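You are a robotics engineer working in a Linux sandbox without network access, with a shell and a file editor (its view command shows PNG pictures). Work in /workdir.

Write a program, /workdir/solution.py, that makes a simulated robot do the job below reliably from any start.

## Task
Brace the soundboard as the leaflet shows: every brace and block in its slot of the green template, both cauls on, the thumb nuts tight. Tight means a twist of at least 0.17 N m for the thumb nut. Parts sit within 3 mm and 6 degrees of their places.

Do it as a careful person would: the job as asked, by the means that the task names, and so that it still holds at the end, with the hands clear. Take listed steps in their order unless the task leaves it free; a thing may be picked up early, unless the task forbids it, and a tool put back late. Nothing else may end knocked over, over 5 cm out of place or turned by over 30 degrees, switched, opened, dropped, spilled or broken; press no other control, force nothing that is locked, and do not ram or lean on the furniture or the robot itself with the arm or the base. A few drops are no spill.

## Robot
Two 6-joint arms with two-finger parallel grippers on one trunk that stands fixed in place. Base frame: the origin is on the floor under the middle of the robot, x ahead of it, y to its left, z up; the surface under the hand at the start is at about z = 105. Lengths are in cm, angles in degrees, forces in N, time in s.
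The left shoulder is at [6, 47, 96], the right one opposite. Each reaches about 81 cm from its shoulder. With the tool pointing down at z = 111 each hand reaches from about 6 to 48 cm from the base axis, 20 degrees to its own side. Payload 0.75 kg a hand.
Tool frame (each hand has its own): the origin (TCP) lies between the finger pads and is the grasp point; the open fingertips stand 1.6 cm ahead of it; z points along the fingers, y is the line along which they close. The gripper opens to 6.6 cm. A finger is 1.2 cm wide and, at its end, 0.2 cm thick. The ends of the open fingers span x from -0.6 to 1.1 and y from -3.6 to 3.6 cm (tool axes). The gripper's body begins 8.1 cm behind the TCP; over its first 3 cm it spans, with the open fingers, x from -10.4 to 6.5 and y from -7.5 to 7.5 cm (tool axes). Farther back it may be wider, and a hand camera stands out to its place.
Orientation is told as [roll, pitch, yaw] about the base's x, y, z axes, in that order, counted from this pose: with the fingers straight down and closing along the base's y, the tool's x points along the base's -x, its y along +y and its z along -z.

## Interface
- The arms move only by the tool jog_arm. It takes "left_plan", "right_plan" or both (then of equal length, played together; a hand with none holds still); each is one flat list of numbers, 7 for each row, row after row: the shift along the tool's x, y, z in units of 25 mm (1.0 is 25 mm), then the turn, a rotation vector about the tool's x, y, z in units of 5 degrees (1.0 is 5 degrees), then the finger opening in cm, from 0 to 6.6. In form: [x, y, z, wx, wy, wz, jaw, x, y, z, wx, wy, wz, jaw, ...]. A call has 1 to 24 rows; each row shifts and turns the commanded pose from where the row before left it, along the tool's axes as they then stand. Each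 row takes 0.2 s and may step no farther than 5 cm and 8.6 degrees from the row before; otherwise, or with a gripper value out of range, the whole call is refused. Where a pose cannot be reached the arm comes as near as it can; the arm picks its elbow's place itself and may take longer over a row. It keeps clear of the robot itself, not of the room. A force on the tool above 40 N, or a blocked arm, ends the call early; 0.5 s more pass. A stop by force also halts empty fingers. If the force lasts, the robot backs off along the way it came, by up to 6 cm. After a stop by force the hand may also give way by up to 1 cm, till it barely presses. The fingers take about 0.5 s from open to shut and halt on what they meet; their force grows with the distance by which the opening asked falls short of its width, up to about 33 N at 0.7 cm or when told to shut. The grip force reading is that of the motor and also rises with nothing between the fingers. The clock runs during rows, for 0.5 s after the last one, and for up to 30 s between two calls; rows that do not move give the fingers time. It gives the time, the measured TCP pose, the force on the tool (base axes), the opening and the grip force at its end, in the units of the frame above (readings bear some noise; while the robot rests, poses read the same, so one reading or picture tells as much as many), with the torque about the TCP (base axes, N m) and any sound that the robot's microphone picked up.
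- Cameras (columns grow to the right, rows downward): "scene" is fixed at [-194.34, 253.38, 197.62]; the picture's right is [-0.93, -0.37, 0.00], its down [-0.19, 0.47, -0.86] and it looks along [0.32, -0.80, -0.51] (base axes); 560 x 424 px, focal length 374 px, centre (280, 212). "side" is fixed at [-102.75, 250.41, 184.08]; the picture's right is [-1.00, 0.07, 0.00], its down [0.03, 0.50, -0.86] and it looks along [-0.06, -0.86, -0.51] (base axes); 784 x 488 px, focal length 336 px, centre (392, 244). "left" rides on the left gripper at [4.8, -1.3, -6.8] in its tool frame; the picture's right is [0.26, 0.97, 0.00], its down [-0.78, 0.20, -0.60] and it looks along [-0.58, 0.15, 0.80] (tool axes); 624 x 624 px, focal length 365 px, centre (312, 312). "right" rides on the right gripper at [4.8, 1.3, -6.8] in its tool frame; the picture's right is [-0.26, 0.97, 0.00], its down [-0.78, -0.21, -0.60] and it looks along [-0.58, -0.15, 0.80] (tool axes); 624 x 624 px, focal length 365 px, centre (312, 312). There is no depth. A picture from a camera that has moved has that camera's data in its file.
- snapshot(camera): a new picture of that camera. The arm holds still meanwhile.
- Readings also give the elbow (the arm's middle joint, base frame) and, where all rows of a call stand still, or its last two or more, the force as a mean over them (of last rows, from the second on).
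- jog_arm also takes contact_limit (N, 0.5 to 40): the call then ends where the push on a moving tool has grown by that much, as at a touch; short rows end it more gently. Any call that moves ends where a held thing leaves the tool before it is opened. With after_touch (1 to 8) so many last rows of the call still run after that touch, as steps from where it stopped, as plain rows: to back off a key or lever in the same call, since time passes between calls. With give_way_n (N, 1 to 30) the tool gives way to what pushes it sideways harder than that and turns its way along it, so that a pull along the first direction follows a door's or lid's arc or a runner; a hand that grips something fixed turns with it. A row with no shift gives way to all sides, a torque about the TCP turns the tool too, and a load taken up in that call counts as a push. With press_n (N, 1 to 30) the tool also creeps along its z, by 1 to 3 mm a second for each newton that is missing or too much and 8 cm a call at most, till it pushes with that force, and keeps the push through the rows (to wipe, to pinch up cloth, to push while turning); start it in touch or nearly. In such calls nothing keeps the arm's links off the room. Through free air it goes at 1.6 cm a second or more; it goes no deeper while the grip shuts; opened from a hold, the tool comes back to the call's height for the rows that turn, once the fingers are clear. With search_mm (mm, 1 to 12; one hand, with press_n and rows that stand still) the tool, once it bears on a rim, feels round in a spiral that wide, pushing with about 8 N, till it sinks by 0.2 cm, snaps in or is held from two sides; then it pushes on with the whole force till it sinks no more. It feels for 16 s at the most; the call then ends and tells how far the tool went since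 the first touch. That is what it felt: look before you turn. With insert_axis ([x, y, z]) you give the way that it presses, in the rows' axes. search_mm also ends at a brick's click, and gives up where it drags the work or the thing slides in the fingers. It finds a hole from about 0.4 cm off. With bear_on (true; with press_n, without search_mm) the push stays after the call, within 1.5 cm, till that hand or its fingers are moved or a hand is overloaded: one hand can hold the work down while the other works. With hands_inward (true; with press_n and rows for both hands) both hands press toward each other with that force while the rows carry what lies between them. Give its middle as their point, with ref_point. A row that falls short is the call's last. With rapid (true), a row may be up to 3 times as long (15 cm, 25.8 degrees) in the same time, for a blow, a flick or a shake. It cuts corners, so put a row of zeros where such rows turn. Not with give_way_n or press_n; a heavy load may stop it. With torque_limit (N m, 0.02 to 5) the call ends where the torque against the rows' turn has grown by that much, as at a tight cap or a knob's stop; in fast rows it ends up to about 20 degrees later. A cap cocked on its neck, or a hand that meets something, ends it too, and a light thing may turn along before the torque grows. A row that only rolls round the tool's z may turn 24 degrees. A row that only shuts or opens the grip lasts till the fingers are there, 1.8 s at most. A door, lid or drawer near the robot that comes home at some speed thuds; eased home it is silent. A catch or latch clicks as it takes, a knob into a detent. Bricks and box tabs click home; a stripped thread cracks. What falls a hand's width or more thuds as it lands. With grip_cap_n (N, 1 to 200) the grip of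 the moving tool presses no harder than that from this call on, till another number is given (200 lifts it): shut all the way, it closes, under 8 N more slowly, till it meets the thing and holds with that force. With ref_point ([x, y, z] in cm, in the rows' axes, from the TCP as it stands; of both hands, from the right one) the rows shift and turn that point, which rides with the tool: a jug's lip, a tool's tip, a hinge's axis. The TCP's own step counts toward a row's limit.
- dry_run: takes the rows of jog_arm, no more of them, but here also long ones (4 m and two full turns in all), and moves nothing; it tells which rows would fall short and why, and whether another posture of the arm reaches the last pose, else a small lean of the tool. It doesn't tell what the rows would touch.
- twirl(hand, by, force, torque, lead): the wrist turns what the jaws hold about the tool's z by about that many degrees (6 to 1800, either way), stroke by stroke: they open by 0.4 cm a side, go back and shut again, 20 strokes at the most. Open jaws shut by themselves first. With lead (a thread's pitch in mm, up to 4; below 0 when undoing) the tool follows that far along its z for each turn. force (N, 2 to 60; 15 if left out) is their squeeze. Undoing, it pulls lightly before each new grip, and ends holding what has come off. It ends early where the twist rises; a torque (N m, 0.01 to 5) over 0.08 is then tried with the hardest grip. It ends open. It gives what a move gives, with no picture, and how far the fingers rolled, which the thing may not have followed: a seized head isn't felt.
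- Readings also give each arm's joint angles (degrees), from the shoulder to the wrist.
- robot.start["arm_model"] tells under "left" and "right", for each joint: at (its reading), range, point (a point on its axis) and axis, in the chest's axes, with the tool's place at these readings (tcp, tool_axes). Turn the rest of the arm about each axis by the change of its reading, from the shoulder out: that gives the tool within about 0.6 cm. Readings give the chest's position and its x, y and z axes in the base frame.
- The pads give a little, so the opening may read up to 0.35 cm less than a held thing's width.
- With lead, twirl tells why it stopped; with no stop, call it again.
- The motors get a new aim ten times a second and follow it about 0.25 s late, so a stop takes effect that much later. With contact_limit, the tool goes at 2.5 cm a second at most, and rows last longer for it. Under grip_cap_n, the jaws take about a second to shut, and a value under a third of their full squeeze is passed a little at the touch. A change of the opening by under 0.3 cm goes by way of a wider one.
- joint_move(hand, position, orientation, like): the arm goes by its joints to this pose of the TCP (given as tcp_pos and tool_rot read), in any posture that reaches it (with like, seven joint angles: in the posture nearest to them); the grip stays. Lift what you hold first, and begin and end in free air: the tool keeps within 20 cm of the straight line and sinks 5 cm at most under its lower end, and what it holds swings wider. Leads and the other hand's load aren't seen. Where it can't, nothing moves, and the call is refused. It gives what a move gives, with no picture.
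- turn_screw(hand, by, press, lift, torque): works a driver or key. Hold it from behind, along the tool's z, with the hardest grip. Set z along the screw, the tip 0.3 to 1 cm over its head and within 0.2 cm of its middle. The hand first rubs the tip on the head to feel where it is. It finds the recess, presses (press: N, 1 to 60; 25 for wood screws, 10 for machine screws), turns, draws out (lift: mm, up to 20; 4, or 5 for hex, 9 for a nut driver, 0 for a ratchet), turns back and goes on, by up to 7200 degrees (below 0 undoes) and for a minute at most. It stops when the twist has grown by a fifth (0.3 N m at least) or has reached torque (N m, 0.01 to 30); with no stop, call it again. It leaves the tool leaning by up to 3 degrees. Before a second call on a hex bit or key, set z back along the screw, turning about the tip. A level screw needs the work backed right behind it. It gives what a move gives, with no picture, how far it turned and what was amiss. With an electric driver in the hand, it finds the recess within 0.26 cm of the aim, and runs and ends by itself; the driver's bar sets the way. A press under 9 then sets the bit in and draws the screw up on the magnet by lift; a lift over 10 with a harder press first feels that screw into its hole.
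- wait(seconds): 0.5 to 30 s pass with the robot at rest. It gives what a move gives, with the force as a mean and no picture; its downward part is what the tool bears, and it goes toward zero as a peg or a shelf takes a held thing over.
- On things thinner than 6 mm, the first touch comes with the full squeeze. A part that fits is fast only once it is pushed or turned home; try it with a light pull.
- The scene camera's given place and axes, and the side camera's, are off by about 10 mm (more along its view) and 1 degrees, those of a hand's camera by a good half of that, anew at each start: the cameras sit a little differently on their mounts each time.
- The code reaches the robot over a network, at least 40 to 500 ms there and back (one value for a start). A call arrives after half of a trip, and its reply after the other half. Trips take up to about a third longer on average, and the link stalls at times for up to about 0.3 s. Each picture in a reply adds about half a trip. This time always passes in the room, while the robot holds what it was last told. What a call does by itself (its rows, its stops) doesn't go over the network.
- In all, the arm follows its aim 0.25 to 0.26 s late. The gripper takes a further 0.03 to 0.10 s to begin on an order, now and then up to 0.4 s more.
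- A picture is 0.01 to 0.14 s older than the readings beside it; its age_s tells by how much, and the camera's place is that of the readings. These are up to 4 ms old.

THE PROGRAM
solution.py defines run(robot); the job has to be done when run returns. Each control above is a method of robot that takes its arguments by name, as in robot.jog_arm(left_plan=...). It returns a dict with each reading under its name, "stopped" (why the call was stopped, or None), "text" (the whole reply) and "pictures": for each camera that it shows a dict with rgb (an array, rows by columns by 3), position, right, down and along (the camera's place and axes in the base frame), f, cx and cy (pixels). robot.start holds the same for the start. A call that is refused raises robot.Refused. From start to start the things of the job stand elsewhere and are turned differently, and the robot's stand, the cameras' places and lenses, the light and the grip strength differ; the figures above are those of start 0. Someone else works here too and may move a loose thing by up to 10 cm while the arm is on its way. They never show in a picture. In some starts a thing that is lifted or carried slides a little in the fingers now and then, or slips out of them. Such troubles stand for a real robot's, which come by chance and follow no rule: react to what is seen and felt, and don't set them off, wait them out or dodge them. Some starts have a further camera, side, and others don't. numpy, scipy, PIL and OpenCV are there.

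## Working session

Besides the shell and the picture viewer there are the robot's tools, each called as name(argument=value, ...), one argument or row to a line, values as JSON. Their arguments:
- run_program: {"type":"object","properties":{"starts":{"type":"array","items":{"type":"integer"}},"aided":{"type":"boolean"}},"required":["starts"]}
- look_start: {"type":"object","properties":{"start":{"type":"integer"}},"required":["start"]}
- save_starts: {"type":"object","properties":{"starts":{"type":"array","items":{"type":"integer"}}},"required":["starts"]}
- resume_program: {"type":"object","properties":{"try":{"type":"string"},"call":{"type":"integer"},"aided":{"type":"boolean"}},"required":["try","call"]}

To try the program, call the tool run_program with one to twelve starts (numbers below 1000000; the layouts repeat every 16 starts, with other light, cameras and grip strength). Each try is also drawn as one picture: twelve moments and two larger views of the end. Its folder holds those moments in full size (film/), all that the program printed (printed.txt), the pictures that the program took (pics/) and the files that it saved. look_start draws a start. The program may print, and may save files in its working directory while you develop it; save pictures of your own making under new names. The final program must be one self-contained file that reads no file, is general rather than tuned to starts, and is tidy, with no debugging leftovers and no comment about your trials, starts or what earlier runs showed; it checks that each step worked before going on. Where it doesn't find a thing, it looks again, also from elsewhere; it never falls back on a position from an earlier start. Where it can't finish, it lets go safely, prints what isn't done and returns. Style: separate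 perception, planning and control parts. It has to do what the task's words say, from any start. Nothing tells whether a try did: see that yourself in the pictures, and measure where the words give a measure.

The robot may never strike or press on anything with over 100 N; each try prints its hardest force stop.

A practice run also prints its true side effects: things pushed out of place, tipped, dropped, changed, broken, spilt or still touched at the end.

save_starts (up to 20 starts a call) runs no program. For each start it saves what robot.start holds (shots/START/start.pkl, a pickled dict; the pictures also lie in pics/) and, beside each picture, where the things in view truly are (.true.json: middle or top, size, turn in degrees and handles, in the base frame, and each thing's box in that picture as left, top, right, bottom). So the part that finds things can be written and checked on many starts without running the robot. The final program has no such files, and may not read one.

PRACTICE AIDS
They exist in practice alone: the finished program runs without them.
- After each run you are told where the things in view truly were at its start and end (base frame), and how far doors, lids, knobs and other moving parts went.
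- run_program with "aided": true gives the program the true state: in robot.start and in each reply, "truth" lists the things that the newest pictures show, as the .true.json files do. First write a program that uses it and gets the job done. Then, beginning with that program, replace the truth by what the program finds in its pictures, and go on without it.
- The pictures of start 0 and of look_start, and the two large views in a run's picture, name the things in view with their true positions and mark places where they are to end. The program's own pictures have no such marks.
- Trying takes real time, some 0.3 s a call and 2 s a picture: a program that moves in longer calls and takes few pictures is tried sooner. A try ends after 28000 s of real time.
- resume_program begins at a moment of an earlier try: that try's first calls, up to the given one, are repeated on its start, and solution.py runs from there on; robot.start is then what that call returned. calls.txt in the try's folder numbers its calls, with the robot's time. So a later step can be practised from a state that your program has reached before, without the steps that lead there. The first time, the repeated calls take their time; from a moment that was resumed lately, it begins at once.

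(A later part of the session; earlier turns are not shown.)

```bash
cd /workdir; cat src/a_geometry.py src/f_control.py
```

```text
"""Braces a guitar soundboard with two arms.

The program has five parts: geometry (shapes and kinematics), perception (what the hand cameras
show), planning (grasps and paths), control (moving the arms) and the job itself.
Lengths are in cm and angles in degrees. Poses are 4 x 4 matrices in the base frame.
"""
import itertools
from dataclasses import dataclass

import cv2
import numpy as np
from scipy.interpolate import CubicSpline
from scipy.ndimage import map_coordinates
from scipy.spatial import ConvexHull
from scipy.spatial.transform import Rotation

# ======================================================================================
# Geometry: poses, solids, the board, the parts and the arms
# ======================================================================================

SIDES = ("left", "right")
SIGN = {"left": 1, "right": -1}
UP = np.array([0.0, 0.0, 1.0])


def other(side):
    return "right" if side == "left" else "left"


def wrap(angle, period=360.0):
    return (angle + period / 2) % period - period / 2


def unit(v):
    return v / np.maximum(np.linalg.norm(v, axis=-1, keepdims=True), 1e-12)


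def rot(axis, angle):
    """Rotation matrices about a coordinate axis, for one angle or an array of them."""
    a = np.radians(angle)
    i, j = (axis + 1) % 3, (axis + 2) % 3
    m = np.zeros(np.shape(a) + (3, 3))
    m[..., axis, axis] = 1
    m[..., i, i] = m[..., j, j] = np.cos(a)
    m[..., j, i] = np.sin(a)
    m[..., i, j] = -np.sin(a)
    return m


def turn(vector):
    return Rotation.from_rotvec(vector, degrees=True).as_matrix()


def turn_vector(matrix):
    return Rotation.from_matrix(matrix).as_rotvec(degrees=True)


def pose(position=(0, 0, 0), rotation=np.eye(3)):
    t = np.zeros(np.broadcast_shapes(np.shape(position)[:-1], np.shape(rotation)[:-2]) + (4, 4))
    t[..., :3, :3], t[..., :3, 3], t[..., 3, 3] = rotation, position, 1
    return t


def flat_pose(x, y, z, yaw):
    return pose((x, y, z), rot(2, yaw))


def inverse(t):
    r = np.swapaxes(t[..., :3, :3], -1, -2)
    return pose(-(r @ t[..., :3, 3:])[..., 0], r)


def carry(t, points):
    return np.asarray(points) @ t[:3, :3].T + t[:3, 3]


def shifted(t, shift):
    """The pose moved along the base's axes."""
    return pose(t[..., :3, 3] + shift, t[..., :3, :3])


def nudged(t, step):
    """The pose shifted by step[:3] and turned by step[3:], in its own axes."""
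    return t @ pose(step[..., :3], turn(step[..., 3:]))


def difference(a, b):
    """The step that nudges pose a onto pose b."""
    d = inverse(a) @ b
    return np.concatenate([d[..., :3, 3], turn_vector(d[..., :3, :3])], axis=-1)


def blend(a, b, share):
    share = np.asarray(share, float)[..., None]
    return nudged(a, share * difference(a, b))


def yaw_of(t):
    return np.degrees(np.arctan2(t[1, 0], t[0, 0]))


def tilt_of(t):
    return np.degrees(np.arccos(np.clip(t[2, 2], -1, 1)))


class Solid:
    """A convex body, given by its corners."""

    def __init__(self, corners, planes=None):
        self.corners = np.asarray(corners, float)
        self.planes = np.unique(ConvexHull(self.corners).equations.round(6), axis=0) if planes is None else planes

    def moved(self, t):
        normals = self.planes[:, :3] @ t[:3, :3].T
        return Solid(carry(t, self.corners), np.c_[normals, self.planes[:, 3] - normals @ t[:3, 3]])

    def clearance(self, points):
        """A lower bound of each point's distance; negative inside."""
        return (points @ self.planes[:, :3].T + self.planes[:, 3]).max(axis=-1)

    def hides(self, eye, points, margin=0.0):
        """Which points lie behind the body, as seen from the eye."""
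        start = self.planes[:, :3] @ eye + self.planes[:, 3] - margin
        rate = (points - eye) @ self.planes[:, :3].T
        rate[np.abs(rate) < 1e-9] = 1e-9
        at = -start / rate
        enter = np.where(rate < 0, at, 0).max(axis=-1)
        leave = np.where(rate > 0, at, 1).min(axis=-1)
        return np.maximum(enter, 0) < np.minimum(leave, 1)


def box(x, y, z):
    return Solid(list(itertools.product(x, y, z)))


def cylinder(radius, bottom, top, centre=(0, 0), facets=24):
    a = np.linspace(0, 2 * np.pi, facets, endpoint=False)
    return Solid([(centre[0] + radius * np.cos(b), centre[1] + radius * np.sin(b), z) for b in a for z in (bottom, top)])


# --- The arms ---------------------------------------------------------------------------

TOOL_DOWN = np.diag([-1.0, 1.0, -1.0])
FLANGE = np.array([[0.0, 0, 1], [0, 1, 0], [-1, 0, 0]])
UPPER_ARM = np.array([6.0, 0.0, 30.0])
FOREARM, HAND = 30.0, 20.0
JOINT_LOW = np.array([-175.0, -104, 13, -175, -105, -175])
JOINT_HIGH = np.array([175.0, 70, 178, 175, 126, 175])
PAD_X, TIP_Z = 0.315, 1.6


def shoulder(side):
    return np.array([6.0, 47.0 * SIGN[side], 96.0])


def arm_chain(side, q):
    """Elbow, wrist and tool pose for joint angles q (..., 6)."""
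    s = SIGN[side]
    upper = rot(2, -s * q[..., 0]) @ rot(1, q[..., 1])
    elbow = shoulder(side) + upper @ UPPER_ARM
    fore = upper @ rot(1, q[..., 2] - 90)
    wrist = elbow + FOREARM * fore[..., 0]
    hand = fore @ rot(0, -s * q[..., 3]) @ rot(1, q[..., 4]) @ rot(0, -s * q[..., 5])
    return elbow, wrist, pose(wrist + HAND * hand[..., 0], hand @ FLANGE)


def forward(side, q):
    return arm_chain(side, q)[2]


def backward(side, t):
    """Joint angles for tool poses, and how much farther the wrist could still reach."""
    s = SIGN[side]
    wrist = t[..., :3, 3] - HAND * t[..., :3, 2] - shoulder(side)
    upper, crook = np.linalg.norm(UPPER_ARM), np.arctan2(UPPER_ARM[0], UPPER_ARM[2])
    distance = np.linalg.norm(wrist, axis=-1)
    bend = np.arccos(np.clip((distance ** 2 - upper ** 2 - FOREARM ** 2) / (2 * upper * FOREARM), -1, 1))
    lean = (np.arctan2(np.hypot(wrist[..., 0], wrist[..., 1]), wrist[..., 2])
            - np.arctan2(FOREARM * np.sin(bend), upper + FOREARM * np.cos(bend)))
    heading = np.arctan2(wrist[..., 1], wrist[..., 0])
    fore = rot(2, np.degrees(heading)) @ rot(1, np.degrees(lean + bend) - 90)
    m = np.swapaxes(fore, -1, -2) @ t[..., :3, :3] @ FLANGE.T
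    q = [-s * heading, lean - crook, bend + crook, -s * np.arctan2(m[..., 1, 0], -m[..., 2, 0]),
         np.arccos(np.clip(m[..., 0, 0], -1, 1)), -s * np.arctan2(m[..., 0, 1], m[..., 0, 2])]
    return np.degrees(np.stack(q, axis=-1)), upper + FOREARM - distance


def jacobian(side, q):
    """How the tool moves (shift, turn; its own axes) for one degree of each joint."""
    return difference(forward(side, q), forward(side, q + 0.01 * np.eye(6))).T / 0.01


def tool_pose(position, yaw=0.0, lean=0.0, roll=0.0):
    """Fingers down, then leaning outward along the yaw direction."""
    return pose(position, rot(2, yaw) @ rot(1, -np.asarray(lean)) @ rot(0, roll) @ TOOL_DOWN)


def camera_mount(side):
    s = SIGN[side]
    axes = np.array([[0.2568 * s, 0.9665, 0], [-0.7749, 0.2060 * s, -0.5975], [-0.5776, 0.1532 * s, 0.8019]])
    return pose((4.775, -1.275 * s, -6.76), Rotation.from_matrix(axes.T).as_matrix())


FINGER_WEDGE = Solid([(0.805, 0, 1.6), (-0.175, 0, 1.6), (0.805, 0.177, 1.6), (-0.175, 0.177, 1.6),
                      (1.45, 0.5, -3.4), (-1.93, 0.5, -3.4), (1.83, 2.38, -3.4), (-1.93, 2.38, -3.4)])
FINGER_ROOT = Solid([(x, y, z) for y in (0.5, 3.0) for x, z in
                     ((1.8, -3.3), (3.0, -4.2), (3.6, -5.5), (3.6, -8.2), (-3.2, -8.2), (-1.95, -3.3))])


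def finger_solids(gap, shape=FINGER_WEDGE):
    """Both fingers in the tool's axes."""
    return [shape.moved(pose((0, s * gap / 2, 0), np.diag([1.0, s, 1.0]))) for s in (1, -1)]


# --- The board and the parts ---------------------------------------------------------------

TABLE_Z, BOARD_Z, FLOOR_Z, TEMPLATE_Z = 80.0, 82.0, 82.35, 82.7
COLLAR_Z, STUD_TOP_Z = 84.0, 86.5
STUDS = [(-13.8, -2.0), (13.8, -2.0), (-13.8, -14.2), (13.8, -14.2)]
SOUND_HOLE = (0.0, -9.0, 3.58)
OUTLINE_RADII = [20.28, 20.32, 20.40, 20.53, 20.68, 20.79, 20.81, 20.71, 20.45, 20.08, 19.57, 18.96, 18.23,
                 17.41, 16.53, 15.59, 14.63, 13.66, 12.80, 12.12, 11.65, 11.42, 11.41, 11.66, 12.27, 13.47,
                 15.29, 17.15, 18.65, 19.77, 20.57, 21.08, 21.33, 21.42, 21.40, 21.34, 21.30]
SLOT_PLAY = (0.16, 0.10)


@dataclass(eq=False)
class Kind:
    """A kind of part. Its own frame lies in the middle of its foot, x along its length, towards its notch."""
    name: str
    family: str
    size: tuple
    count: int = 1
    notch: float = 0.0

    def __post_init__(self):
        length, width, height = self.size
        self.profile = [(-length / 2, height), (length / 2, height)]
        if self.family == "brace":
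            flat = length / 2 - min(3.5, 0.22 * length)
            self.profile = [(-length / 2, 0.6 * height), (-flat, height), (flat, height), (length / 2, 0.6 * height)]
        section = self.profile + [(length / 2, 0), (-length / 2, 0)]
        self.solid = Solid([(x, y, z) for y in (-width / 2, width / 2) for x, z in section])
        if self.family == "nut":
            self.solid = cylinder(length / 2, 0, height)

    def height_at(self, x):
        return np.interp(x, *zip(*self.profile))


LOWER_CROSS = Kind("lower cross brace", "brace", (27.5, 0.9, 1.6), notch=3.25)
UPPER_CROSS = Kind("upper cross brace", "brace", (25.5, 0.9, 1.6), notch=2.25)
SHOULDER_BAR = Kind("shoulder bar", "brace", (18.5, 0.9, 1.6))
LONG_TONE_BAR = Kind("long tone bar", "brace", (15.0, 0.8, 1.3))
SHORT_TONE_BAR = Kind("short tone bar", "brace", (12.0, 0.8, 1.3))
FINGER_BRACE = Kind("finger brace", "brace", (6.2, 0.8, 1.3), 2)
SHORT_BRACE = Kind("short brace", "brace", (4.2, 0.8, 1.3), 4)
NECK_BLOCK = Kind("neck block", "block", (5.5, 3.0, 6.0))
TAIL_BLOCK = Kind("tail block", "block", (5.0, 1.8, 6.5))
CAUL = Kind("caul", "caul", (31.0, 2.2, 1.4), 2)
NUT = Kind("thumb nut", "nut", (2.5, 2.5, 1.4), 4)
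KINDS = [LOWER_CROSS, UPPER_CROSS, SHOULDER_BAR, LONG_TONE_BAR, SHORT_TONE_BAR, FINGER_BRACE, SHORT_BRACE,
         NECK_BLOCK, TAIL_BLOCK, CAUL, NUT]

# The slots in the board's frame: kind, x, y and direction.
SLOTS = [(LOWER_CROSS, -2.298, 0.298, -45), (UPPER_CROSS, 1.591, -0.409, -135),
         (LONG_TONE_BAR, -1.39, 8.795, -21), (SHORT_TONE_BAR, 2.205, 12.29, -21), (SHOULDER_BAR, 0, -14.2, 0),
         (FINGER_BRACE, 6.364, -2, -45), (FINGER_BRACE, -6.364, -2, 45),
         (SHORT_BRACE, 9.19, 2.243, -45), (SHORT_BRACE, -9.19, 2.243, 45),
         (SHORT_BRACE, 5, -11, 90), (SHORT_BRACE, -5, -11, 90),
         (NECK_BLOCK, 0, -18.3, 0), (TAIL_BLOCK, 0, 17.9, 0)]


def template_outline(step=1.5):
    """Points on the template's outer edge, and their outward normals."""
    radius = CubicSpline(np.linspace(0, 180, len(OUTLINE_RADII)), OUTLINE_RADII, bc_type="clamped")

    def at(a):
        return np.c_[np.sin(np.radians(a)), np.cos(np.radians(a))] * radius(np.abs(a))[:, None]

    a = np.arange(-180 + step / 2, 180, step)
    along = unit(at(a + 0.01) - at(a - 0.01))
    return at(a), np.c_[-along[:, 1], along[:, 0]]


def template_edges():
    """Points on every edge of the template, normals that point into the green, and slot numbers."""
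    points, normals = template_outline()
    points, normals, owner = [points], [-normals], [np.full(len(points), -1)]
    for number, (kind, x, y, yaw) in enumerate(SLOTS):
        play = SLOT_PLAY[::-1] if kind.family == "block" else SLOT_PLAY
        half = (np.array(kind.size[:2]) + play) / 2
        for axis, s in itertools.product((0, 1), (1, -1)):
            span = half[1 - axis] - 0.25
            local = np.zeros((max(3, int(span / 0.2)), 2))
            local[:, axis], local[:, 1 - axis] = s * half[axis], np.linspace(-span, span, len(local))
            world = local @ rot(2, yaw)[:2, :2].T + (x, y)
            world = world[np.linalg.norm(world - (0, -2), axis=1) > 1.2]
            points.append(world)
            normals.append(np.tile(s * rot(2, yaw)[:2, axis], (len(world), 1)))
            owner.append(np.full(len(world), number))
    return np.vstack(points), np.vstack(normals), np.concatenate(owner)


STUD_SOLIDS = [s for c in STUDS for s in (cylinder(0.75, BOARD_Z, COLLAR_Z, c, 8), cylinder(0.3, COLLAR_Z, STUD_TOP_Z, c, 8))]
BOARD_SOLID = box((-16.8, 16.8), (-23.0, 22.0), (TABLE_Z, BOARD_Z))


# ======================================================================================
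# Control: moving an arm whose joints sag and stick
# ======================================================================================

class Setback(Exception):
    """A step didn't work; the caller looks again and retries."""


def read_pose(position, angles):
    roll, pitch, yaw = angles
    return pose(position, rot(2, yaw) @ rot(1, pitch) @ rot(0, roll) @ TOOL_DOWN)


def pose_angles(t):
    return Rotation.from_matrix(t[:3, :3] @ TOOL_DOWN).as_euler("xyz", degrees=True).tolist()


def refined_joints(side, joints, tool):
    """The coarse joint readings, corrected to give the finely read pose."""
    weight = np.array([1 / 0.01] * 3 + [1 / 0.06] * 3)
    slope = jacobian(side, joints) * weight[:, None]
    miss = difference(forward(side, joints), tool) * weight
    return joints + np.linalg.solve(slope.T @ slope + np.eye(6) / 0.3 ** 2, slope.T @ miss)


class Arm:
    """One arm, moved through true tool poses.

    A joint rests behind its command by an amount that depends on the way it last turned; each command is led by that.
    """

    def __init__(self, robot, side, calibration):
        self.robot, self.side, self.calibration = robot, side, calibration
        self.read(robot.start)
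        self.command = forward(side, self.joints)
        self.command_known = False
        self.aim = self.joints
        self.rising = np.zeros(6, bool)
        self.trim = np.zeros((2, 6))
        self.jaw = 6.6
        self.stopped = None

    def read(self, reply):
        def value(name):
            return np.array(reply[f"{self.side}_{name}"])

        self.joints = refined_joints(self.side, np.delete(value("joint angles"), 2), read_pose(value("tcp_pos"), value("tool_rot")))
        self.gap, self.force, self.torque = float(value("finger_gap")), value("force"), value("wrist_torque")
        self.stopped = reply.get("stopped")

    @property
    def tool(self):
        return self.calibration.tool(self.side, self.joints)

    def lag(self, joints):
        """By how much each joint comes to rest above its command."""
        rising = np.array([-0.15, 0.3, 0.0, -0.15, -0.2, -0.15]) + self.trim[1]
        falling = np.array([0.15, 1.9, 1.0, 0.15, 0.15, 0.15]) + self.trim[0]
        return np.where(self.rising, rising, falling)

    def follow(self, tools, jaw=None, in_touch=False, **options):
        """Moves through the poses, one to a row. Tells whether it got to the end."""
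        self.jaw = self.jaw if jaw is None else jaw
        self.aim = self.aim if in_touch else self.joints
        commands = []
        for joints in self.calibration.joints_for(self.side, np.array(tools))[0]:
            change = joints - self.aim
            self.rising = np.where(np.abs(change) > 0.01, change > 0, self.rising)
            self.aim = joints
            commands.append(forward(self.side, np.clip(joints - self.lag(joints), JOINT_LOW + 1, JOINT_HIGH - (1, 0.3, 1, 1, 2, 1))))
        return self.send(commands, **options)

    def send(self, commands, jaws=None, **options):
        rows = []
        for command, jaw in zip(commands, jaws or [self.jaw] * len(commands)):
            for part in straight(self.command, command, 4.9, 8.5):
                step = difference(self.command, part)
                rows.append([*(step[:3] / 2.5), *(step[3:] / 5), jaw])
                self.command = part
        for first in range(0, len(rows), 24):
            plan = np.ravel(rows[first:first + 24]).tolist()
            self.read(self.robot.jog_arm(**{f"{self.side}_plan": plan}, **options))
            if self.stopped:
                self.aim, self.command_known = self.joints, False
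                self.command = forward(self.side, self.joints)
                return False
        return True

    def set_jaw(self, jaw, **options):
        self.jaw = jaw
        return self.send([self.command], **options)

    def anchor(self):
        """Makes the commanded pose known again. The hand has to be in free air."""
        if not self.command_known:
            command = forward(self.side, self.joints - self.lag(self.joints))
            self.read(self.robot.joint_move(hand=self.side, position=command[:3, 3].tolist(), orientation=pose_angles(command),
                                            like=np.insert(self.joints, 2, 0).tolist()))
            self.command, self.command_known = command, True

    def learn_lag(self, share):
        self.trim[self.rising.astype(int), range(6)] += share * np.clip(self.joints - self.aim, -0.7, 0.7)

    def settle(self, tool, within=0.15, tries=3):
        """Corrects the pose, in free air, till the TCP is that near."""
        for _ in range(tries):
            miss = difference(self.tool, tool)
            if np.linalg.norm(miss[:3]) < within and np.linalg.norm(miss[3:]) < 4 * within:
                break
            self.learn_lag(0.7)
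            self.follow([tool])

    def snapshot(self):
        picture = self.robot.snapshot(camera=self.side)["pictures"][self.side]
        axes = Rotation.from_matrix(np.array([picture["right"], picture["down"], picture["along"]]).T).as_matrix()
        tool = pose(np.array(picture["position"]), axes) @ inverse(camera_mount(self.side))
        self.joints = refined_joints(self.side, self.joints, tool)
        return View(self.side, picture, self.joints, self.gap)
```

```bash
cd /workdir; cat src/e_planning.py src/g_rig.py
```

```text
# ======================================================================================
# Planning: grasps, viewpoints and routes
# ======================================================================================

HAND_SOLIDS = [box((-3.3, 3.6), (-7.5, 7.5), (-13, -8.1)), box((3.0, 6.5), (-3.3, 3.3), (-10.5, -6.6)),
               box((-10.4, -3), (-4, 4), (-14, -8.1)), box((-4, 4), (-4, 4), (-24, -13))]
LEAST_SPARE = 0.35
MARGIN_LOW, MARGIN_HIGH = np.array([5, 5, 3, 5, 5, 10]), np.array([5, 0.5, 5, 5, 4, 10])


def skin(solid, spacing):
    """Points spread over a convex body's surface."""
    points = [solid.corners]
    for a, b, c in solid.corners[ConvexHull(solid.corners).simplices]:
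        n = int(np.ceil(max(np.linalg.norm(a - b), np.linalg.norm(a - c), np.linalg.norm(b - c)) / spacing * 2))
        points.append([(i * a + j * b + (n - i - j) * c) / n for i in range(n + 1) for j in range(n + 1 - i)])
    points = np.vstack(points)
    return points[np.unique(np.round(points / spacing), axis=0, return_index=True)[1]]


WEDGE_SKIN = np.vstack([skin(FINGER_WEDGE, 0.45), skin(FINGER_ROOT, 1.5)])
BODY_SKIN = np.vstack([skin(s, 1.8) for s in HAND_SOLIDS])
PART_SKIN = {kind: skin(kind.solid, 1.0) for kind in KINDS}


def finger_skin(gap):
    return np.vstack([(WEDGE_SKIN + (0, gap / 2, 0)) * (1, s, 1) for s in (1, -1)])


def carry_all(poses, points):
    return points @ np.swapaxes(poses[..., :3, :3], -1, -2) + poses[..., None, :3, 3]


def spare_reach(calibration, side, tools):
    """How much farther the wrist could reach at these poses; below zero where they are out of range."""
    joints, spare = calibration.joints_for(side, tools)
    within = ((joints > JOINT_LOW + MARGIN_LOW) & (joints < JOINT_HIGH - MARGIN_HIGH)).all(axis=-1)
    return np.where(within, spare, -1.0)


def hand_is_clear(relief, tool, gaps, margin=0.1):
    """Whether the fingers, at each of these openings, and the hand's body touch nothing."""
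    return (all(relief.headroom(carry(tool, finger_skin(gap)), relief.close) > margin for gap in gaps)
            and relief.headroom(carry(tool, BODY_SKIN), relief.wide) > 0.3)


@dataclass
class Grasp:
    """The tool's pose in the part's frame, and the part's width between the fingers."""
    tool: np.ndarray
    width: float
    cost: float

    @property
    def opening(self):
        return min(self.width + 1.2, 6.6)


def pinch(point, yaw, lean):
    """The tool pose that puts the middle of the fingertips on a point."""
    tool = tool_pose((0, 0, 0), yaw, lean)
    return shifted(tool, np.asarray(point) - carry(tool, (PAD_X, 0, TIP_Z)))


def grasps_of(kind):
    length, width, height = kind.size
    offsets, yaws, foot = [0.0], (0, 180), {"brace": 0.55, "block": 2.2, "caul": 0.3, "nut": 0.3}[kind.family]
    if kind.family in ("brace", "caul"):
        offsets = [u for u in np.arange(-9, 9.1, 1.5) if abs(u) <= 0.27 * length - 1 or not u]
        offsets = [u for u in offsets if not kind.notch or abs(u - kind.notch) > 1.4]
    else:
        yaws = (0, 90, 180, 270) if kind.family == "block" else range(0, 360, 15)
    grasps = []
    for u, yaw, lean in itertools.product(offsets, yaws, range(-25, 56, 5)):
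        crosswise = kind.family == "block" and yaw % 180
        tool = pinch((u, 0, foot + 0.49 * abs(np.sin(np.radians(lean)))), yaw, lean)
        cost = (lean / (30 if lean > 0 else 15)) ** 2 + (u / 4) ** 2 + 0.7 * bool(crosswise)
        grasps.append(Grasp(tool, length if crosswise else width, cost))
    return grasps


GRASPS = {kind: grasps_of(kind) for kind in KINDS}


def posture_costs(calibration, side, tools):
    """How awkward it is to work at these poses; infinite where they are out of reach."""
    spare = spare_reach(calibration, side, tools)
    joints = calibration.joints_for(side, tools)[0]
    costs = 1.0 / np.maximum(spare, 0.1) + (joints[..., 5] / 150) ** 4 + (joints[..., 3] / 70) ** 2
    return np.where(spare > LEAST_SPARE, costs, np.inf)


@dataclass
class Carry:
    """One arm takes the part with this grasp and sets it down at this pose."""
    side: str
    grasp: Grasp
    goal: np.ndarray
    cost: float


def best_carry(scene, relief, kind, start, goals, sides=SIDES):
    """The easiest way to bring a part from a pose to one of the goals in one go, or None."""
    grasps = GRASPS[kind]
    tools, own = np.array([g.tool for g in grasps]), np.array([g.cost for g in grasps])
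    costs = np.array([own + posture_costs(scene.calibration, side, start @ tools)
                      + posture_costs(scene.calibration, side, np.array(goals)[:, None] @ tools) for side in sides])
    for index in np.argsort(costs, axis=None)[:400]:
        s, goal, g = np.unravel_index(index, costs.shape)
        grasp = grasps[g]
        if np.isinf(costs[s, goal, g]):
            break
        if all(hand_is_clear(relief, at @ grasp.tool, (grasp.width + 0.4, grasp.opening)) for at in (start, goals[goal])):
            return Carry(sides[s], grasp, goals[goal], costs[s, goal, g])
    return None


def arm_solids(calibration, side, joints):
    """An arm's hand and links, coarsely."""
    tool = calibration.tool(side, joints)
    elbow, wrist, _ = arm_chain(side, joints)
    cube = box((-4.5, 4.5), (-4.5, 4.5), (-4.5, 4.5)).corners
    return ([s.moved(tool) for s in HAND_SOLIDS + [box((-2, 3.6), (-6, 6), (-8.1, 1.6))]]
            + [Solid(np.vstack([cube + a, cube + b])) for a, b in ((elbow, wrist), (shoulder(side), elbow))])


def within_reach(calibration, side, tools):
    """The poses, each drawn in towards the shoulder and kept within the joints' ranges."""
    tools = np.array(tools)
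    for _ in range(4):
        lack = np.maximum(LEAST_SPARE + 0.3 - calibration.joints_for(side, tools)[1], 0)
        inward = unit((shoulder(side) - tools[..., :3, 3] + HAND * tools[..., :3, 2]) * (1, 1, 0))
        tools = shifted(tools, inward * lack[..., None])
    return calibration.tool(side, np.clip(calibration.joints_for(side, tools)[0], JOINT_LOW + MARGIN_LOW + 0.1, JOINT_HIGH - MARGIN_HIGH - 0.1))


def straight(a, b, shift=3.0, angle=6.0):
    """Poses along the straight way from a to b, without a."""
    step = difference(a, b)
    count = int(max(1, np.ceil(np.linalg.norm(step[:3]) / shift), np.ceil(np.linalg.norm(step[3:]) / angle)))
    return blend(a, b, np.arange(1, count + 1) / count)


def plan_route(calibration, side, start, goal, points, relief, others):
    """Poses that take the tool up, across as low as is safe, and down to the goal; None if no way is clear.

    The points (tool axes) are those of the hand and of what it holds.
    """
    for lift in (0, 2, 4, 6, 9, 13, 18, 24):
        level = min(start[2, 3], goal[2, 3]) + lift
        ends = [shifted(t, UP * max(0, level - t[2, 3])) for t in (start, goal)]
        ends = [e if e[2, 3] == t[2, 3] else within_reach(calibration, side, e) for e, t in zip(ends, (start, goal))]
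        joints = [calibration.joints_for(side, t)[0] for t in ends]
        share = np.linspace(0, 1, 61)
        across = calibration.tool(side, joints[0] + share[:, None] * (joints[1] - joints[0]))
        floor = ends[0][2, 3] + share * (ends[1][2, 3] - ends[0][2, 3])
        across[1:-1] = within_reach(calibration, side, shifted(across, UP * (floor - across[:, 2, 3])[:, None]))[1:-1]
        swept = carry_all(across, points)
        if relief.headroom(swept, relief.wide).min() < 1.2 or spare_reach(calibration, side, across[1:]).min() < 0:
            continue
        if any(solid.clearance(swept[::3, ::4]).min() < 2.0 for solid in others):
            continue
        steps = difference(across[:-1], across[1:])
        effort = np.maximum(np.linalg.norm(steps[:, :3], axis=1) / 3.6, np.linalg.norm(steps[:, 3:], axis=1) / 6.8)
        effort = np.concatenate([[0], np.cumsum(effort)])
        picks = np.searchsorted(effort, np.linspace(0, effort[-1] - 1e-9, int(effort[-1]) + 2)[1:])
        rise = list(straight(start, ends[0])) if ends[0][2, 3] > start[2, 3] else []
        fall = list(straight(ends[1], goal)) if ends[1][2, 3] > goal[2, 3] else []
        return rise + list(across[np.unique(np.r_[picks, 60])]) + fall
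    return None


def plan_looks(scene, side, points, near, distance, relief, others, slant=0.0):
    """Tool poses from which the open hand's camera shows the points well, the best first.

    Wanted are a pose close to the given one, about that distance, and a view about that far from the vertical.
    """
    calibration = scene.calibration
    mount = calibration.mount(side)
    eye, middle = mount[:3, 3], points.mean(axis=0)
    heading = yaw_of(near @ pose(rotation=TOOL_DOWN))
    options = np.array(list(itertools.product(range(-90, 91, 15), range(-20, 41, 10), (8, 20, 32), (1, 1.3, 1.7, 2.2, 3))))
    yaw, lean, ahead, farther = options.T
    aim = unit(np.c_[-np.sin(np.radians(ahead)), -eye[1] / 12 + 0 * ahead, np.cos(np.radians(ahead))])
    tools = tool_pose(middle, heading + yaw, lean)
    tools = tools @ pose(-eye - aim * (distance * farther)[:, None])
    cameras = tools @ mount
    local = carry_all(inverse(cameras), points)
    seen = (np.abs(local[..., :2]) < 0.8 * local[..., 2:]).all(axis=-1)
    in_tool = carry_all(inverse(tools), points)
    for finger in finger_solids(6.6) + finger_solids(6.6, FINGER_ROOT):
        seen &= ~finger.hides(eye, in_tool, 0.4)
    travel = difference(near, tools)
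    steepness = np.degrees(np.arccos(unit(cameras[:, :3, 3] - middle)[:, 2]))
    costs = (12 * (1 - seen.mean(axis=1)) + 2 * np.log(farther) + ((steepness - slant) / 40) ** 2
             + np.linalg.norm(travel[:, :3], axis=1) / 40 + np.linalg.norm(travel[:, 3:], axis=1) / 60)
    costs[spare_reach(calibration, side, tools) < 0.6] = np.inf
    hand = np.vstack([BODY_SKIN, finger_skin(6.6)[::5]])
    blockers = [s for s in scene.solids() + others if s.clearance(points).min() > 0.05]
    ranked = []
    for n in np.argsort(costs)[:120]:
        swept = carry(tools[n], hand)
        if np.isinf(costs[n]) or len(ranked) == 12:
            break
        if relief.headroom(swept, relief.wide) > 1.5 and all(s.clearance(swept).min() > 3 for s in others):
            hidden = np.any([s.hides(cameras[n, :3, 3], points) for s in blockers], axis=0).mean() if blockers else 0
            ranked.append((costs[n] + 10 * hidden, n))
    return [tools[n] for _, n in sorted(ranked)]


# ======================================================================================
# Skills: looking, travelling, picking up and setting down
# ======================================================================================

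def rest_pose(side):
    return tool_pose((30, 40 * SIGN[side], 112), 0, -10)


class Rig:
    """Both arms and what they know of the scene."""

    def __init__(self, robot):
        self.scene = Scene()
        self.calibration = self.scene.calibration
        self.arms = {side: Arm(robot, side, self.calibration) for side in SIDES}

    def other_arm(self, side):
        return arm_solids(self.calibration, other(side), self.arms[other(side)].joints)

    def travel(self, side, goal, jaw=None, part=None, hold=None):
        """Takes the tool to a pose by a clear route; hold is the carried part's pose in the tool's frame."""
        arm = self.arms[side]
        points = np.vstack([finger_skin(arm.gap)[::3], finger_skin(arm.gap if jaw is None else jaw)[::3], BODY_SKIN]
                           + ([carry(hold, PART_SKIN[part.kind])] if part else []))
        relief = self.scene.relief(part)
        route = plan_route(self.calibration, side, arm.tool, goal, points, relief, self.other_arm(side))
        if route is None and not self.at_rest(other(side)):
            self.rest(other(side))
            route = plan_route(self.calibration, side, arm.tool, goal, points, relief, self.other_arm(side))
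        if route is None:
            raise Setback("no clear way")
        if not arm.follow(route + [goal], jaw):
            raise Setback(arm.stopped)
        arm.anchor()

    def at_rest(self, side):
        return np.linalg.norm(self.arms[side].tool[:3, 3] - rest_pose(side)[:3, 3]) < 4

    def rest(self, side):
        if not self.at_rest(side):
            self.travel(side, rest_pose(side))

    def look(self, side, part=None):
        """Takes a picture and learns from it where the board is."""
        view = self.arms[side].snapshot()
        self.scene.locate(view)
        self.scene.learn_board(view, self.other_arm(side) + ([part] if part else []))
        return view

    def glide(self, side, goal):
        """A move high above everything, for when the scene isn't known yet."""
        arm = self.arms[side]
        goal = within_reach(self.calibration, side, goal)
        start, end = (self.calibration.joints_for(side, t)[0] for t in (arm.tool, goal))
        count = len(straight(arm.tool, goal)) + 1
        way = self.calibration.tool(side, np.linspace(start, end, count + 1)[1:])
        heights = np.linspace(arm.tool[2, 3], goal[2, 3], count + 1)[1:]
        arm.follow(list(within_reach(self.calibration, side, shifted(way, UP * (heights - way[:, 2, 3])[:, None]))) + [goal], 6.6)

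    def find_board(self):
        scene = self.scene
        for side in SIDES:
            arm = self.arms[side]
            self.glide(side, shifted(arm.tool, UP * max(1, 113 - arm.tool[2, 3])))
            arm.anchor()
        for side in SIDES:
            s = SIGN[side]
            self.glide(other(side), rest_pose(other(side)))
            places = [(38, 14, -30, -10), (44, 8, -50, 5), (34, 24, -20, -5), (30, 4, -15, 0), (48, 20, -60, 10), (28, 30, -45, 10)]
            for x, y, yaw, lean in places:
                self.glide(side, tool_pose((x, s * y, 112), s * yaw, lean))
                view = self.arms[side].snapshot()
                scene.locate(view)
                scene.learn_tint(view)
                scene.learn_fingers(view)
                scene.learn_board(view)
                if scene.count_sightings(side, True) >= 2:
                    break
            else:
                raise Setback("the board isn't to be seen")
            for x, y, z, yaw, lean in ((-9, 8, 97, -75, 20), (-8, 12, 98, 15, -10)):
                self.glide(side, scene.board @ tool_pose((x, s * y, z), s * yaw, lean))
                self.look(side)
            self.glide(side, shifted(self.arms[side].tool, (-8, 8 * s, 112 - self.arms[side].tool[2, 3])))

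    def survey(self, side, places):
        """Looks over one half of the bench from places given in the board's frame."""
        s = SIGN[side]
        for x, y, z, yaw, lean in places:
            goal = self.scene.board @ tool_pose((x, s * y, z), s * yaw, lean)
            self.travel(side, within_reach(self.calibration, side, goal), 6.6)
            view = self.look(side)
            self.scene.learn_tint(view)
            self.scene.learn_parts(view)

    def look_at(self, side, points, near, distance, slant=15.0):
        """Brings the open hand to where it sees the points, and takes a picture."""
        for goal in plan_looks(self.scene, side, points, near, distance, self.scene.relief(), self.other_arm(side), slant)[:4]:
            try:
                self.travel(side, goal, 6.6)
            except Setback:
                if self.arms[side].stopped:
                    raise
                continue
            return self.look(side)
        raise Setback("no place to look from")

    def inspect(self, side, part, near):
        """Measures a loose part from close by."""
        length = part.kind.size[0]
        points = carry(part.pose, part.kind.solid.corners * (1 + 1.5 / length, 1, 1))
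        view = self.look_at(side, points, near, max(20, 1.15 * length))
        if part not in self.scene.learn_parts(view):
            raise Setback(f"the {part.kind.name} isn't where it was")

    def pick(self, side, part, grasp):
        """Takes hold of a part and lifts it. Gives its pose in the tool's frame."""
        arm = self.arms[side]
        tool = part.pose @ grasp.tool
        above = shifted(tool, UP * (part.kind.size[2] + TABLE_Z - carry(tool, (PAD_X, 0, TIP_Z))[2] + part.pose[2, 3] - TABLE_Z + 2.0))
        self.travel(side, above, grasp.opening)
        arm.settle(above, 0.3, 1)
        arm.follow(straight(above, tool, 0.8))
        arm.settle(tool, 0.15, 2)
        say('pick miss', f6(difference(tool, arm.tool)))
        arm.set_jaw(0.0)
        say('gap', arm.gap, arm.force, f6(difference(tool, arm.tool)))
        if abs(arm.gap - grasp.width + 0.1) > 0.35:
            arm.set_jaw(grasp.opening)
            arm.follow(straight(arm.tool, above))
            raise Setback(f"the fingers missed the {part.kind.name}")
        hold = inverse(arm.tool) @ part.pose
        ideal = inverse(grasp.tool)
        offset = difference(ideal, hold)
        hold = nudged(ideal, offset * (1, 0, 1, 0, 1, 0))
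        arm.follow(straight(arm.tool, shifted(arm.tool, UP * 2.5), 1.0))
        return hold
```

```bash
cd /workdir; cat src/b_vision.py
```

```text
# ======================================================================================
# Perception: fitting known shapes to the edges in a picture
# ======================================================================================

class View:
    """One picture of a hand camera, with the arm's state when it was taken."""

    def __init__(self, side, picture, joints, gap):
        self.side, self.joints, self.gap = side, joints, gap
        self.rgb = np.asarray(picture["rgb"])
        self.colours = self.rgb.astype(np.float32)
        self.focal = picture["f"]
        self.centre = np.array([picture["cx"], picture["cy"]])
        self.size = np.array(self.rgb.shape[1::-1])
        self.camera = self.tool = None
        self.fingers = []

    def locate(self, camera, mount):
        self.camera, self.tool = camera, camera @ inverse(mount)
        self.fingers = [s.moved(self.tool) for shape in (FINGER_WEDGE, FINGER_ROOT) for s in finger_solids(self.gap, shape)]

    def project(self, points, camera=None):
        camera = self.camera if camera is None else camera
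        local = (points - camera[:3, 3]) @ camera[:3, :3]
        return self.centre + self.focal * local[..., :2] / np.maximum(local[..., 2:], 0.05)

    def rays(self, pixels, camera=None):
        camera = self.camera if camera is None else camera
        flat = (np.asarray(pixels) - self.centre) / self.focal
        return np.concatenate([flat, np.ones_like(flat[..., :1])], axis=-1) @ camera[:3, :3].T

    def on_plane(self, pixels, height, camera=None):
        camera = self.camera if camera is None else camera
        rays = self.rays(pixels, camera)
        return camera[:3, 3] + rays * (height - camera[2, 3]) / np.minimum(rays[..., 2:], -0.02)

    def in_frame(self, pixels, border=3):
        return ((pixels > border) & (pixels < self.size - border)).all(axis=-1)

    def sees(self, points, solids=(), margin=0.12):
        """Which points are in the picture and hidden neither by the fingers nor by the solids."""
        seen = self.in_frame(self.project(points))
        for solid in (*self.fingers, *solids):
            seen[seen] = ~solid.hides(self.camera[:3, 3], points[seen], margin)
        return seen

    def finger_mask(self, margin=0.15, cell=4):
        columns, rows = np.meshgrid(*(np.arange(cell / 2, n, cell) for n in self.size))
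        far = self.camera[:3, 3] + 15 * self.rays(np.c_[columns.ravel(), rows.ravel()])
        hidden = np.any([s.hides(self.camera[:3, 3], far, margin) for s in self.fingers], axis=0)
        return cv2.resize(hidden.reshape(rows.shape).astype(np.uint8), tuple(self.size), interpolation=cv2.INTER_NEAREST) > 0

    def channels(self, blur=0.0):
        return cv2.split(cv2.GaussianBlur(self.colours, (0, 0), blur) if blur else self.colours)

    def silhouette(self, solid):
        mask = np.zeros(self.rgb.shape[:2], np.uint8)
        corners = np.round((np.clip(self.project(solid.corners), -3000, 3000) - 0.5) * 8).astype(np.int32)
        return cv2.fillConvexPoly(mask, cv2.convexHull(corners), 1, shift=3) > 0

    def green(self):
        r, g, b = self.channels(1.0)
        return (g > 1.2 * r + 4) & (g > 0.92 * b)


def sample(image, pixels):
    if image.ndim == 3:
        return np.stack([sample(image[..., c], pixels) for c in range(3)], axis=-1)
    return map_coordinates(image, [pixels[..., 1] - 0.5, pixels[..., 0] - 0.5], order=1, mode="nearest")


def find_steps(image, pixels, normals, reach):
    """Along each normal, where the image falls (or its colour changes) most steeply, and by how much per pixel."""
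    offsets = np.arange(-np.ceil(reach) - 1.5, np.ceil(reach) + 1.51, 0.5)
    profile = sample(image, pixels[:, None] + normals[:, None] * offsets[:, None])
    fall = profile[:, :-2] - profile[:, 2:]
    fall = (fall[:, :-2] + 2 * fall[:, 1:-1] + fall[:, 2:]) / 4
    fall = np.linalg.norm(fall, axis=2) if image.ndim == 3 else fall
    offsets = offsets[2:-2]
    best = (fall * (1 - 0.3 * (offsets / (reach + 1)) ** 2))[:, 1:-1].argmax(axis=1) + 1
    a, b, c = (fall[np.arange(len(best)), best + k] for k in (-1, 0, 1))
    found = offsets[best] + 0.25 * np.clip((a - c) / np.minimum(a - 2 * b + c, -1e-6), -1, 1)
    return pixels + normals * found[:, None], np.where((b >= a) & (b >= c), b, 0)


def outline_points(view, corners, spacing, camera=None, wanted=None):
    """Points on the outline of a convex body as the camera sees it, with outward normals in the picture."""
    pixels = view.project(corners, camera)
    ring = cv2.convexHull(pixels.astype(np.float32), returnPoints=False)[:, 0]
    points, normals = [np.zeros((0, 3))], [np.zeros((0, 2))]
    for i, j in zip(ring, np.roll(ring, -1)):
        edge = pixels[j] - pixels[i]
        length = np.linalg.norm(edge)
        if length < 2 or (wanted and not wanted(i, j)):
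            continue
        normal = np.array([edge[1], -edge[0]]) / length
        normal *= np.sign(normal @ (pixels[i] - pixels[ring].mean(axis=0)))
        count = int(np.clip(max(length / spacing, min(3, length / 3)), 1, 80))
        inset = min(0.5, 2.0 / length)
        share = inset + (1 - 2 * inset) * (np.arange(count) + 0.5) / count
        points.append(corners[i] + share[:, None] * (corners[j] - corners[i]))
        normals.append(np.tile(normal, (count, 1)))
    return np.vstack(points), np.vstack(normals)


def robust_fit(misfit, start, scale, prior=None, rounds=4):
    """Least squares that shrugs off outliers. The prior is an information matrix about zero.

    Gives the values, the information that the data hold about them, and the final misfits.
    """
    x = np.array(start, float)
    prior = 1e-6 * np.eye(len(x)) if prior is None else prior
    for _ in range(rounds):
        r = misfit(x)
        slope = np.array([misfit(x + 1e-3 * e) - r for e in np.eye(len(x))]).T / 1e-3
        weight = 1 / (1 + (r / scale) ** 2) / scale ** 2
        information = slope.T @ (slope * weight[:, None])
        x -= np.linalg.solve(information + prior, slope.T @ (r * weight) + prior @ x)
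    return x, information, misfit(x)


def prior_of(*spreads):
    return np.diag(1.0 / np.square(np.hstack(spreads)))


TEMPLATE_EDGES = template_edges()
MAP_SCALE, MAP_HALF = 10, 45


def outline_distance_map():
    """Distance to the template's outer edge on a grid in the board's frame; negative inside."""
    inside = np.zeros((2 * MAP_HALF * MAP_SCALE,) * 2, np.uint8)
    cv2.fillPoly(inside, [np.round((template_outline()[0] + MAP_HALF) * MAP_SCALE - 0.5).astype(np.int32)], 1)
    return (cv2.distanceTransform(1 - inside, cv2.DIST_L2, 5) - cv2.distanceTransform(inside, cv2.DIST_L2, 5)) / MAP_SCALE


OUTLINE_DISTANCE = outline_distance_map()


def green_patches(view):
    """The large green areas of a picture, with their slots closed, and where the fingers are."""
    r, g, b = view.channels(1.0)
    green = view.green()
    dark = cv2.morphologyEx(((np.maximum(r, b) < 80) & ~green).astype(np.uint8), cv2.MORPH_OPEN, np.ones((11, 11)))
    fingers = cv2.dilate(dark & view.finger_mask(1.2), np.ones((15, 15))) > 0
    solid = cv2.morphologyEx((green & ~fingers).astype(np.uint8), cv2.MORPH_OPEN, np.ones((5, 5)))
    count, labels, stats, _ = cv2.connectedComponentsWithStats(solid)
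    areas = stats[1:, cv2.CC_STAT_AREA]
    large = np.isin(labels, 1 + np.flatnonzero(areas > max(1500, 0.1 * areas.max(initial=0))))
    return cv2.morphologyEx(large.astype(np.uint8), cv2.MORPH_CLOSE, np.ones((15, 15))), fingers


def spot_board(view):
    """A rough pose of the board from the green in one picture, or None."""
    patches, fingers = green_patches(view)
    rows, columns = np.mgrid[8:view.size[1]:16, 8:view.size[0]:16].reshape(2, -1)
    ground = view.on_plane(np.c_[columns, rows], TEMPLATE_Z)[:, :2]
    usable = ~fingers[rows, columns] & (np.linalg.norm(ground - (55, 0), axis=1) < 50)
    ground, green = ground[usable], patches[rows, columns][usable] > 0
    if green.sum() < 40:
        return None
    best, steps = (-np.inf, None), np.arange(-14, 14.1, 2.0)
    places = ground[green].mean(axis=0) + np.array(list(itertools.product(steps, steps)))
    for yaw in range(-180, 180, 10):
        local = (ground - places[:, None]) @ rot(2, yaw)[:2, :2]
        depth = np.clip(sample(OUTLINE_DISTANCE, (local + MAP_HALF) * MAP_SCALE), -2, 2)
        score = (depth * np.where(green, -1, 1)).mean(axis=1)
        if score.max() > best[0]:
            best = score.max(), flat_pose(*places[score.argmax()], 0, yaw)
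    return best[1]


def align_outline(view, camera, prior):
    """Brings the camera (in the board's frame) near its true pose by the green's outer edge."""
    patches, fingers = green_patches(view)
    contours = cv2.findContours(patches, cv2.RETR_EXTERNAL, cv2.CHAIN_APPROX_NONE)[0]
    if not contours:
        return camera
    pixels = np.vstack(contours)[::4, 0]
    near_finger = cv2.dilate(fingers.astype(np.uint8), np.ones((9, 9)))[pixels[:, 1], pixels[:, 0]] > 0
    pixels = pixels[view.in_frame(pixels, 10) & ~near_finger] + 0.5
    if len(pixels) < 30:
        return camera

    def misfit(step):
        ground = view.on_plane(pixels, TEMPLATE_Z, nudged(camera, step))
        return sample(OUTLINE_DISTANCE, (ground[:, :2] + MAP_HALF) * MAP_SCALE)

    step = np.zeros(6)
    for scale in (2.0, 1.0, 0.5, 0.25):
        step = robust_fit(misfit, step, scale, prior * 10, 5)[0]
    return nudged(camera, step)


@dataclass
class Sighting:
    """A camera pose measured against the board or against the fingers."""
    side: str
    joints: np.ndarray
    camera: np.ndarray
    covariance: np.ndarray
    on_board: bool


def fit_camera(view, camera, edges, image, reaches, prior, least):
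    """Moves a camera pose till known edges lie on the picture's; edges(camera) gives points and normals."""
    step = np.zeros(6)
    for reach in reaches:
        now = nudged(camera, step)
        points, normals = edges(now)
        if len(points) < least:
            return None
        found, strength = find_steps(image, view.project(points, now), normals, reach)
        clear = strength > 5
        if clear.sum() < least:
            return None
        points, normals, found = points[clear], normals[clear], found[clear]
        step, information, left = robust_fit(
            lambda s: ((view.project(points, nudged(camera, s)) - found) * normals).sum(axis=1),
            step, max(0.4, reach / 5), prior, 3)
    if (np.abs(left) < 0.7).sum() < max(least, 0.6 * len(clear)):
        return None
    return nudged(camera, step), np.linalg.inv(information / 8 + 1e-3 * np.eye(6))


def sight_board(view, board, solids, filled, prior, rough=False):
    """The camera's pose in the board's frame, from the edges of the template."""
    camera = inverse(board) @ view.camera
    mount = inverse(view.tool) @ view.camera
    if rough:
        camera = align_outline(view, camera, prior)
    flat, inward, owner = TEMPLATE_EDGES
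    free = ~np.isin(owner, filled)
    flat, inward = flat[free], np.c_[inward[free], np.zeros(free.sum())]
    fingers = [s.moved(inverse(view.camera)) for s in view.fingers]
    solids = [s.moved(inverse(board)) for s in solids] + STUD_SOLIDS

    def edges(now):
        wall_seen = ((now[:2, 3] - flat) * inward[:, :2]).sum(axis=1) < 0
        points = np.c_[flat, np.where(wall_seen, FLOOR_Z, TEMPLATE_Z)]
        pixels = view.project(points, now)
        along = view.project(points + 0.05 * np.cross(UP, inward), now) - pixels
        normals = unit(np.c_[-along[:, 1], along[:, 0]])
        across = ((view.project(points + 0.5 * inward, now) - pixels) * normals).sum(axis=1)
        sight = unit(points - now[:3, 3])
        hidden_width = (TEMPLATE_Z - FLOOR_Z) * np.abs((sight * inward).sum(axis=1) / sight[:, 2])
        use = view.in_frame(pixels, 8) & (np.abs(across) > 2.5) & (hidden_width < 0.6)
        for solid in solids + [s.moved(now) for s in fingers]:
            use[use] = ~solid.hides(now[:3, 3], points[use], 0.2)
        return points[use], (normals * np.sign(across)[:, None])[use]

    reaches = (14, 9, 6, 4, 2.5, 2) if rough else (7, 4, 2.5, 2)
    fit = fit_camera(view, camera, edges, view.channels()[0], reaches, prior, 40)
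    return fit and Sighting(view.side, view.joints, *fit, True)


def sight_fingers(view, mount, rough=False):
    """The camera's pose in the tool's frame, from the outlines of the empty fingers."""
    def edges(now):
        found = [outline_points(view, s.corners, 8, now, lambda i, j: min(i, j) < 4) for s in finger_solids(view.gap)]
        points, normals = (np.vstack(x) for x in zip(*found))
        use = (points[:, 2] > -1.9) & view.in_frame(view.project(points, now), 8)
        return points[use], -normals[use]

    brightness = 60 * np.log(view.rgb.max(axis=2).astype(np.float32) + 25)
    if rough:
        shifts = np.array(list(itertools.product(np.arange(-1.8, 1.81, 0.3), repeat=3)))
        smooth = cv2.GaussianBlur(np.minimum(brightness, 300), (0, 0), 4)
        points, normals = edges(mount)
        pixels = view.project(points - shifts[:, None], mount)
        contrast = sample(smooth, pixels - 8 * normals) - sample(smooth, pixels + 8 * normals)
        mount = shifted(mount, shifts[np.clip(contrast, -30, 30).mean(axis=1).argmax()])
    reaches = (20, 12, 8, 5, 3, 2) if rough else (5, 3, 2)
    fit = fit_camera(view, mount, edges, brightness, reaches, prior_of([0.8] * 3, [0.5] * 3), 25)
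    return fit and Sighting(view.side, view.joints, *fit, False)


class Calibration:
    """Where the hands, their cameras and the board truly are.

    Each arm has six joint offsets, a shift of its base and six errors of its camera's mount.
    """
    SPREAD = np.array([1, 1, 1, 4, 4, 4] + [1.0] * 3 + [0.6] * 6)
    BOARD_NOISE = np.diag(np.square([0.03] * 3 + [0.05] * 3))
    FINGER_NOISE = np.diag(np.square([0.03] * 3 + [0.15, 0.15, 0.08]))

    def __init__(self):
        self.values = np.zeros(33)
        self.board_guess = np.eye(4)
        self.sightings = []
        self.spread = np.concatenate([self.SPREAD, self.SPREAD, [10, 10, 15]])
        self.covariance = np.diag(self.spread ** 2)
        self.nominal_mounts = {side: camera_mount(side) for side in SIDES}

    def errors(self, side, values=None):
        values = self.values if values is None else values
        return values[:15] if side == "left" else values[15:30]

    def board(self, values=None):
        x, y, yaw = (self.values if values is None else values)[30:]
        return self.board_guess @ flat_pose(x, y, 0, yaw)

    def mount(self, side, values=None):
        return nudged(self.nominal_mounts[side], self.errors(side, values)[9:])

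    def tool(self, side, joints, values=None):
        errors = self.errors(side, values)
        return shifted(forward(side, joints + errors[:6]), errors[6:9])

    def camera(self, side, joints, values=None):
        return self.tool(side, joints, values) @ self.mount(side, values)

    def joints_for(self, side, tool):
        """The readings at which the tool truly has this pose, and the reach that is left."""
        errors = self.errors(side)
        joints, spare = backward(side, shifted(tool, -errors[6:9]))
        return joints - errors[:6], spare

    def camera_prior(self, side, joints):
        """Information about the camera's pose against the board before a new picture is used."""
        def seen(values):
            return inverse(self.board(values)) @ self.camera(side, joints, values)

        slope = difference(seen(self.values), np.array([seen(self.values + 1e-3 * e) for e in np.eye(33)])).T / 1e-3
        return np.linalg.inv(slope @ self.covariance @ slope.T + 25 * self.BOARD_NOISE)

    def add(self, sighting):
        self.sightings.append(sighting)
        groups = []
        for side, on_board in itertools.product(SIDES, (True, False)):
            own = [s for s in self.sightings if s.side == side and s.on_board == on_board]
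            if own:
                noise = self.BOARD_NOISE if on_board else self.FINGER_NOISE
                whiten = np.linalg.inv(np.linalg.cholesky(np.array([s.covariance + noise for s in own])))
                groups.append((side, on_board, np.array([s.joints for s in own]), np.array([s.camera for s in own]), whiten))

        def misfit(values):
            parts = []
            for side, on_board, joints, cameras, whiten in groups:
                model = inverse(self.board(values)) @ self.camera(side, joints, values) if on_board else self.mount(side, values)
                parts.append((whiten @ difference(cameras, model)[..., None]).ravel())
            return np.concatenate(parts)

        prior = prior_of(self.spread)
        if len(self.sightings) < 30:
            self.values = robust_fit(lambda v: misfit(v) / 30, self.values, 1.0, prior / 900, 2)[0]
        self.values, information, self.left = robust_fit(lambda v: misfit(v) / 2.5, self.values, 1.0, prior / 6.25, 3)
        self.covariance = np.linalg.inv(6.25 * information + prior)
```

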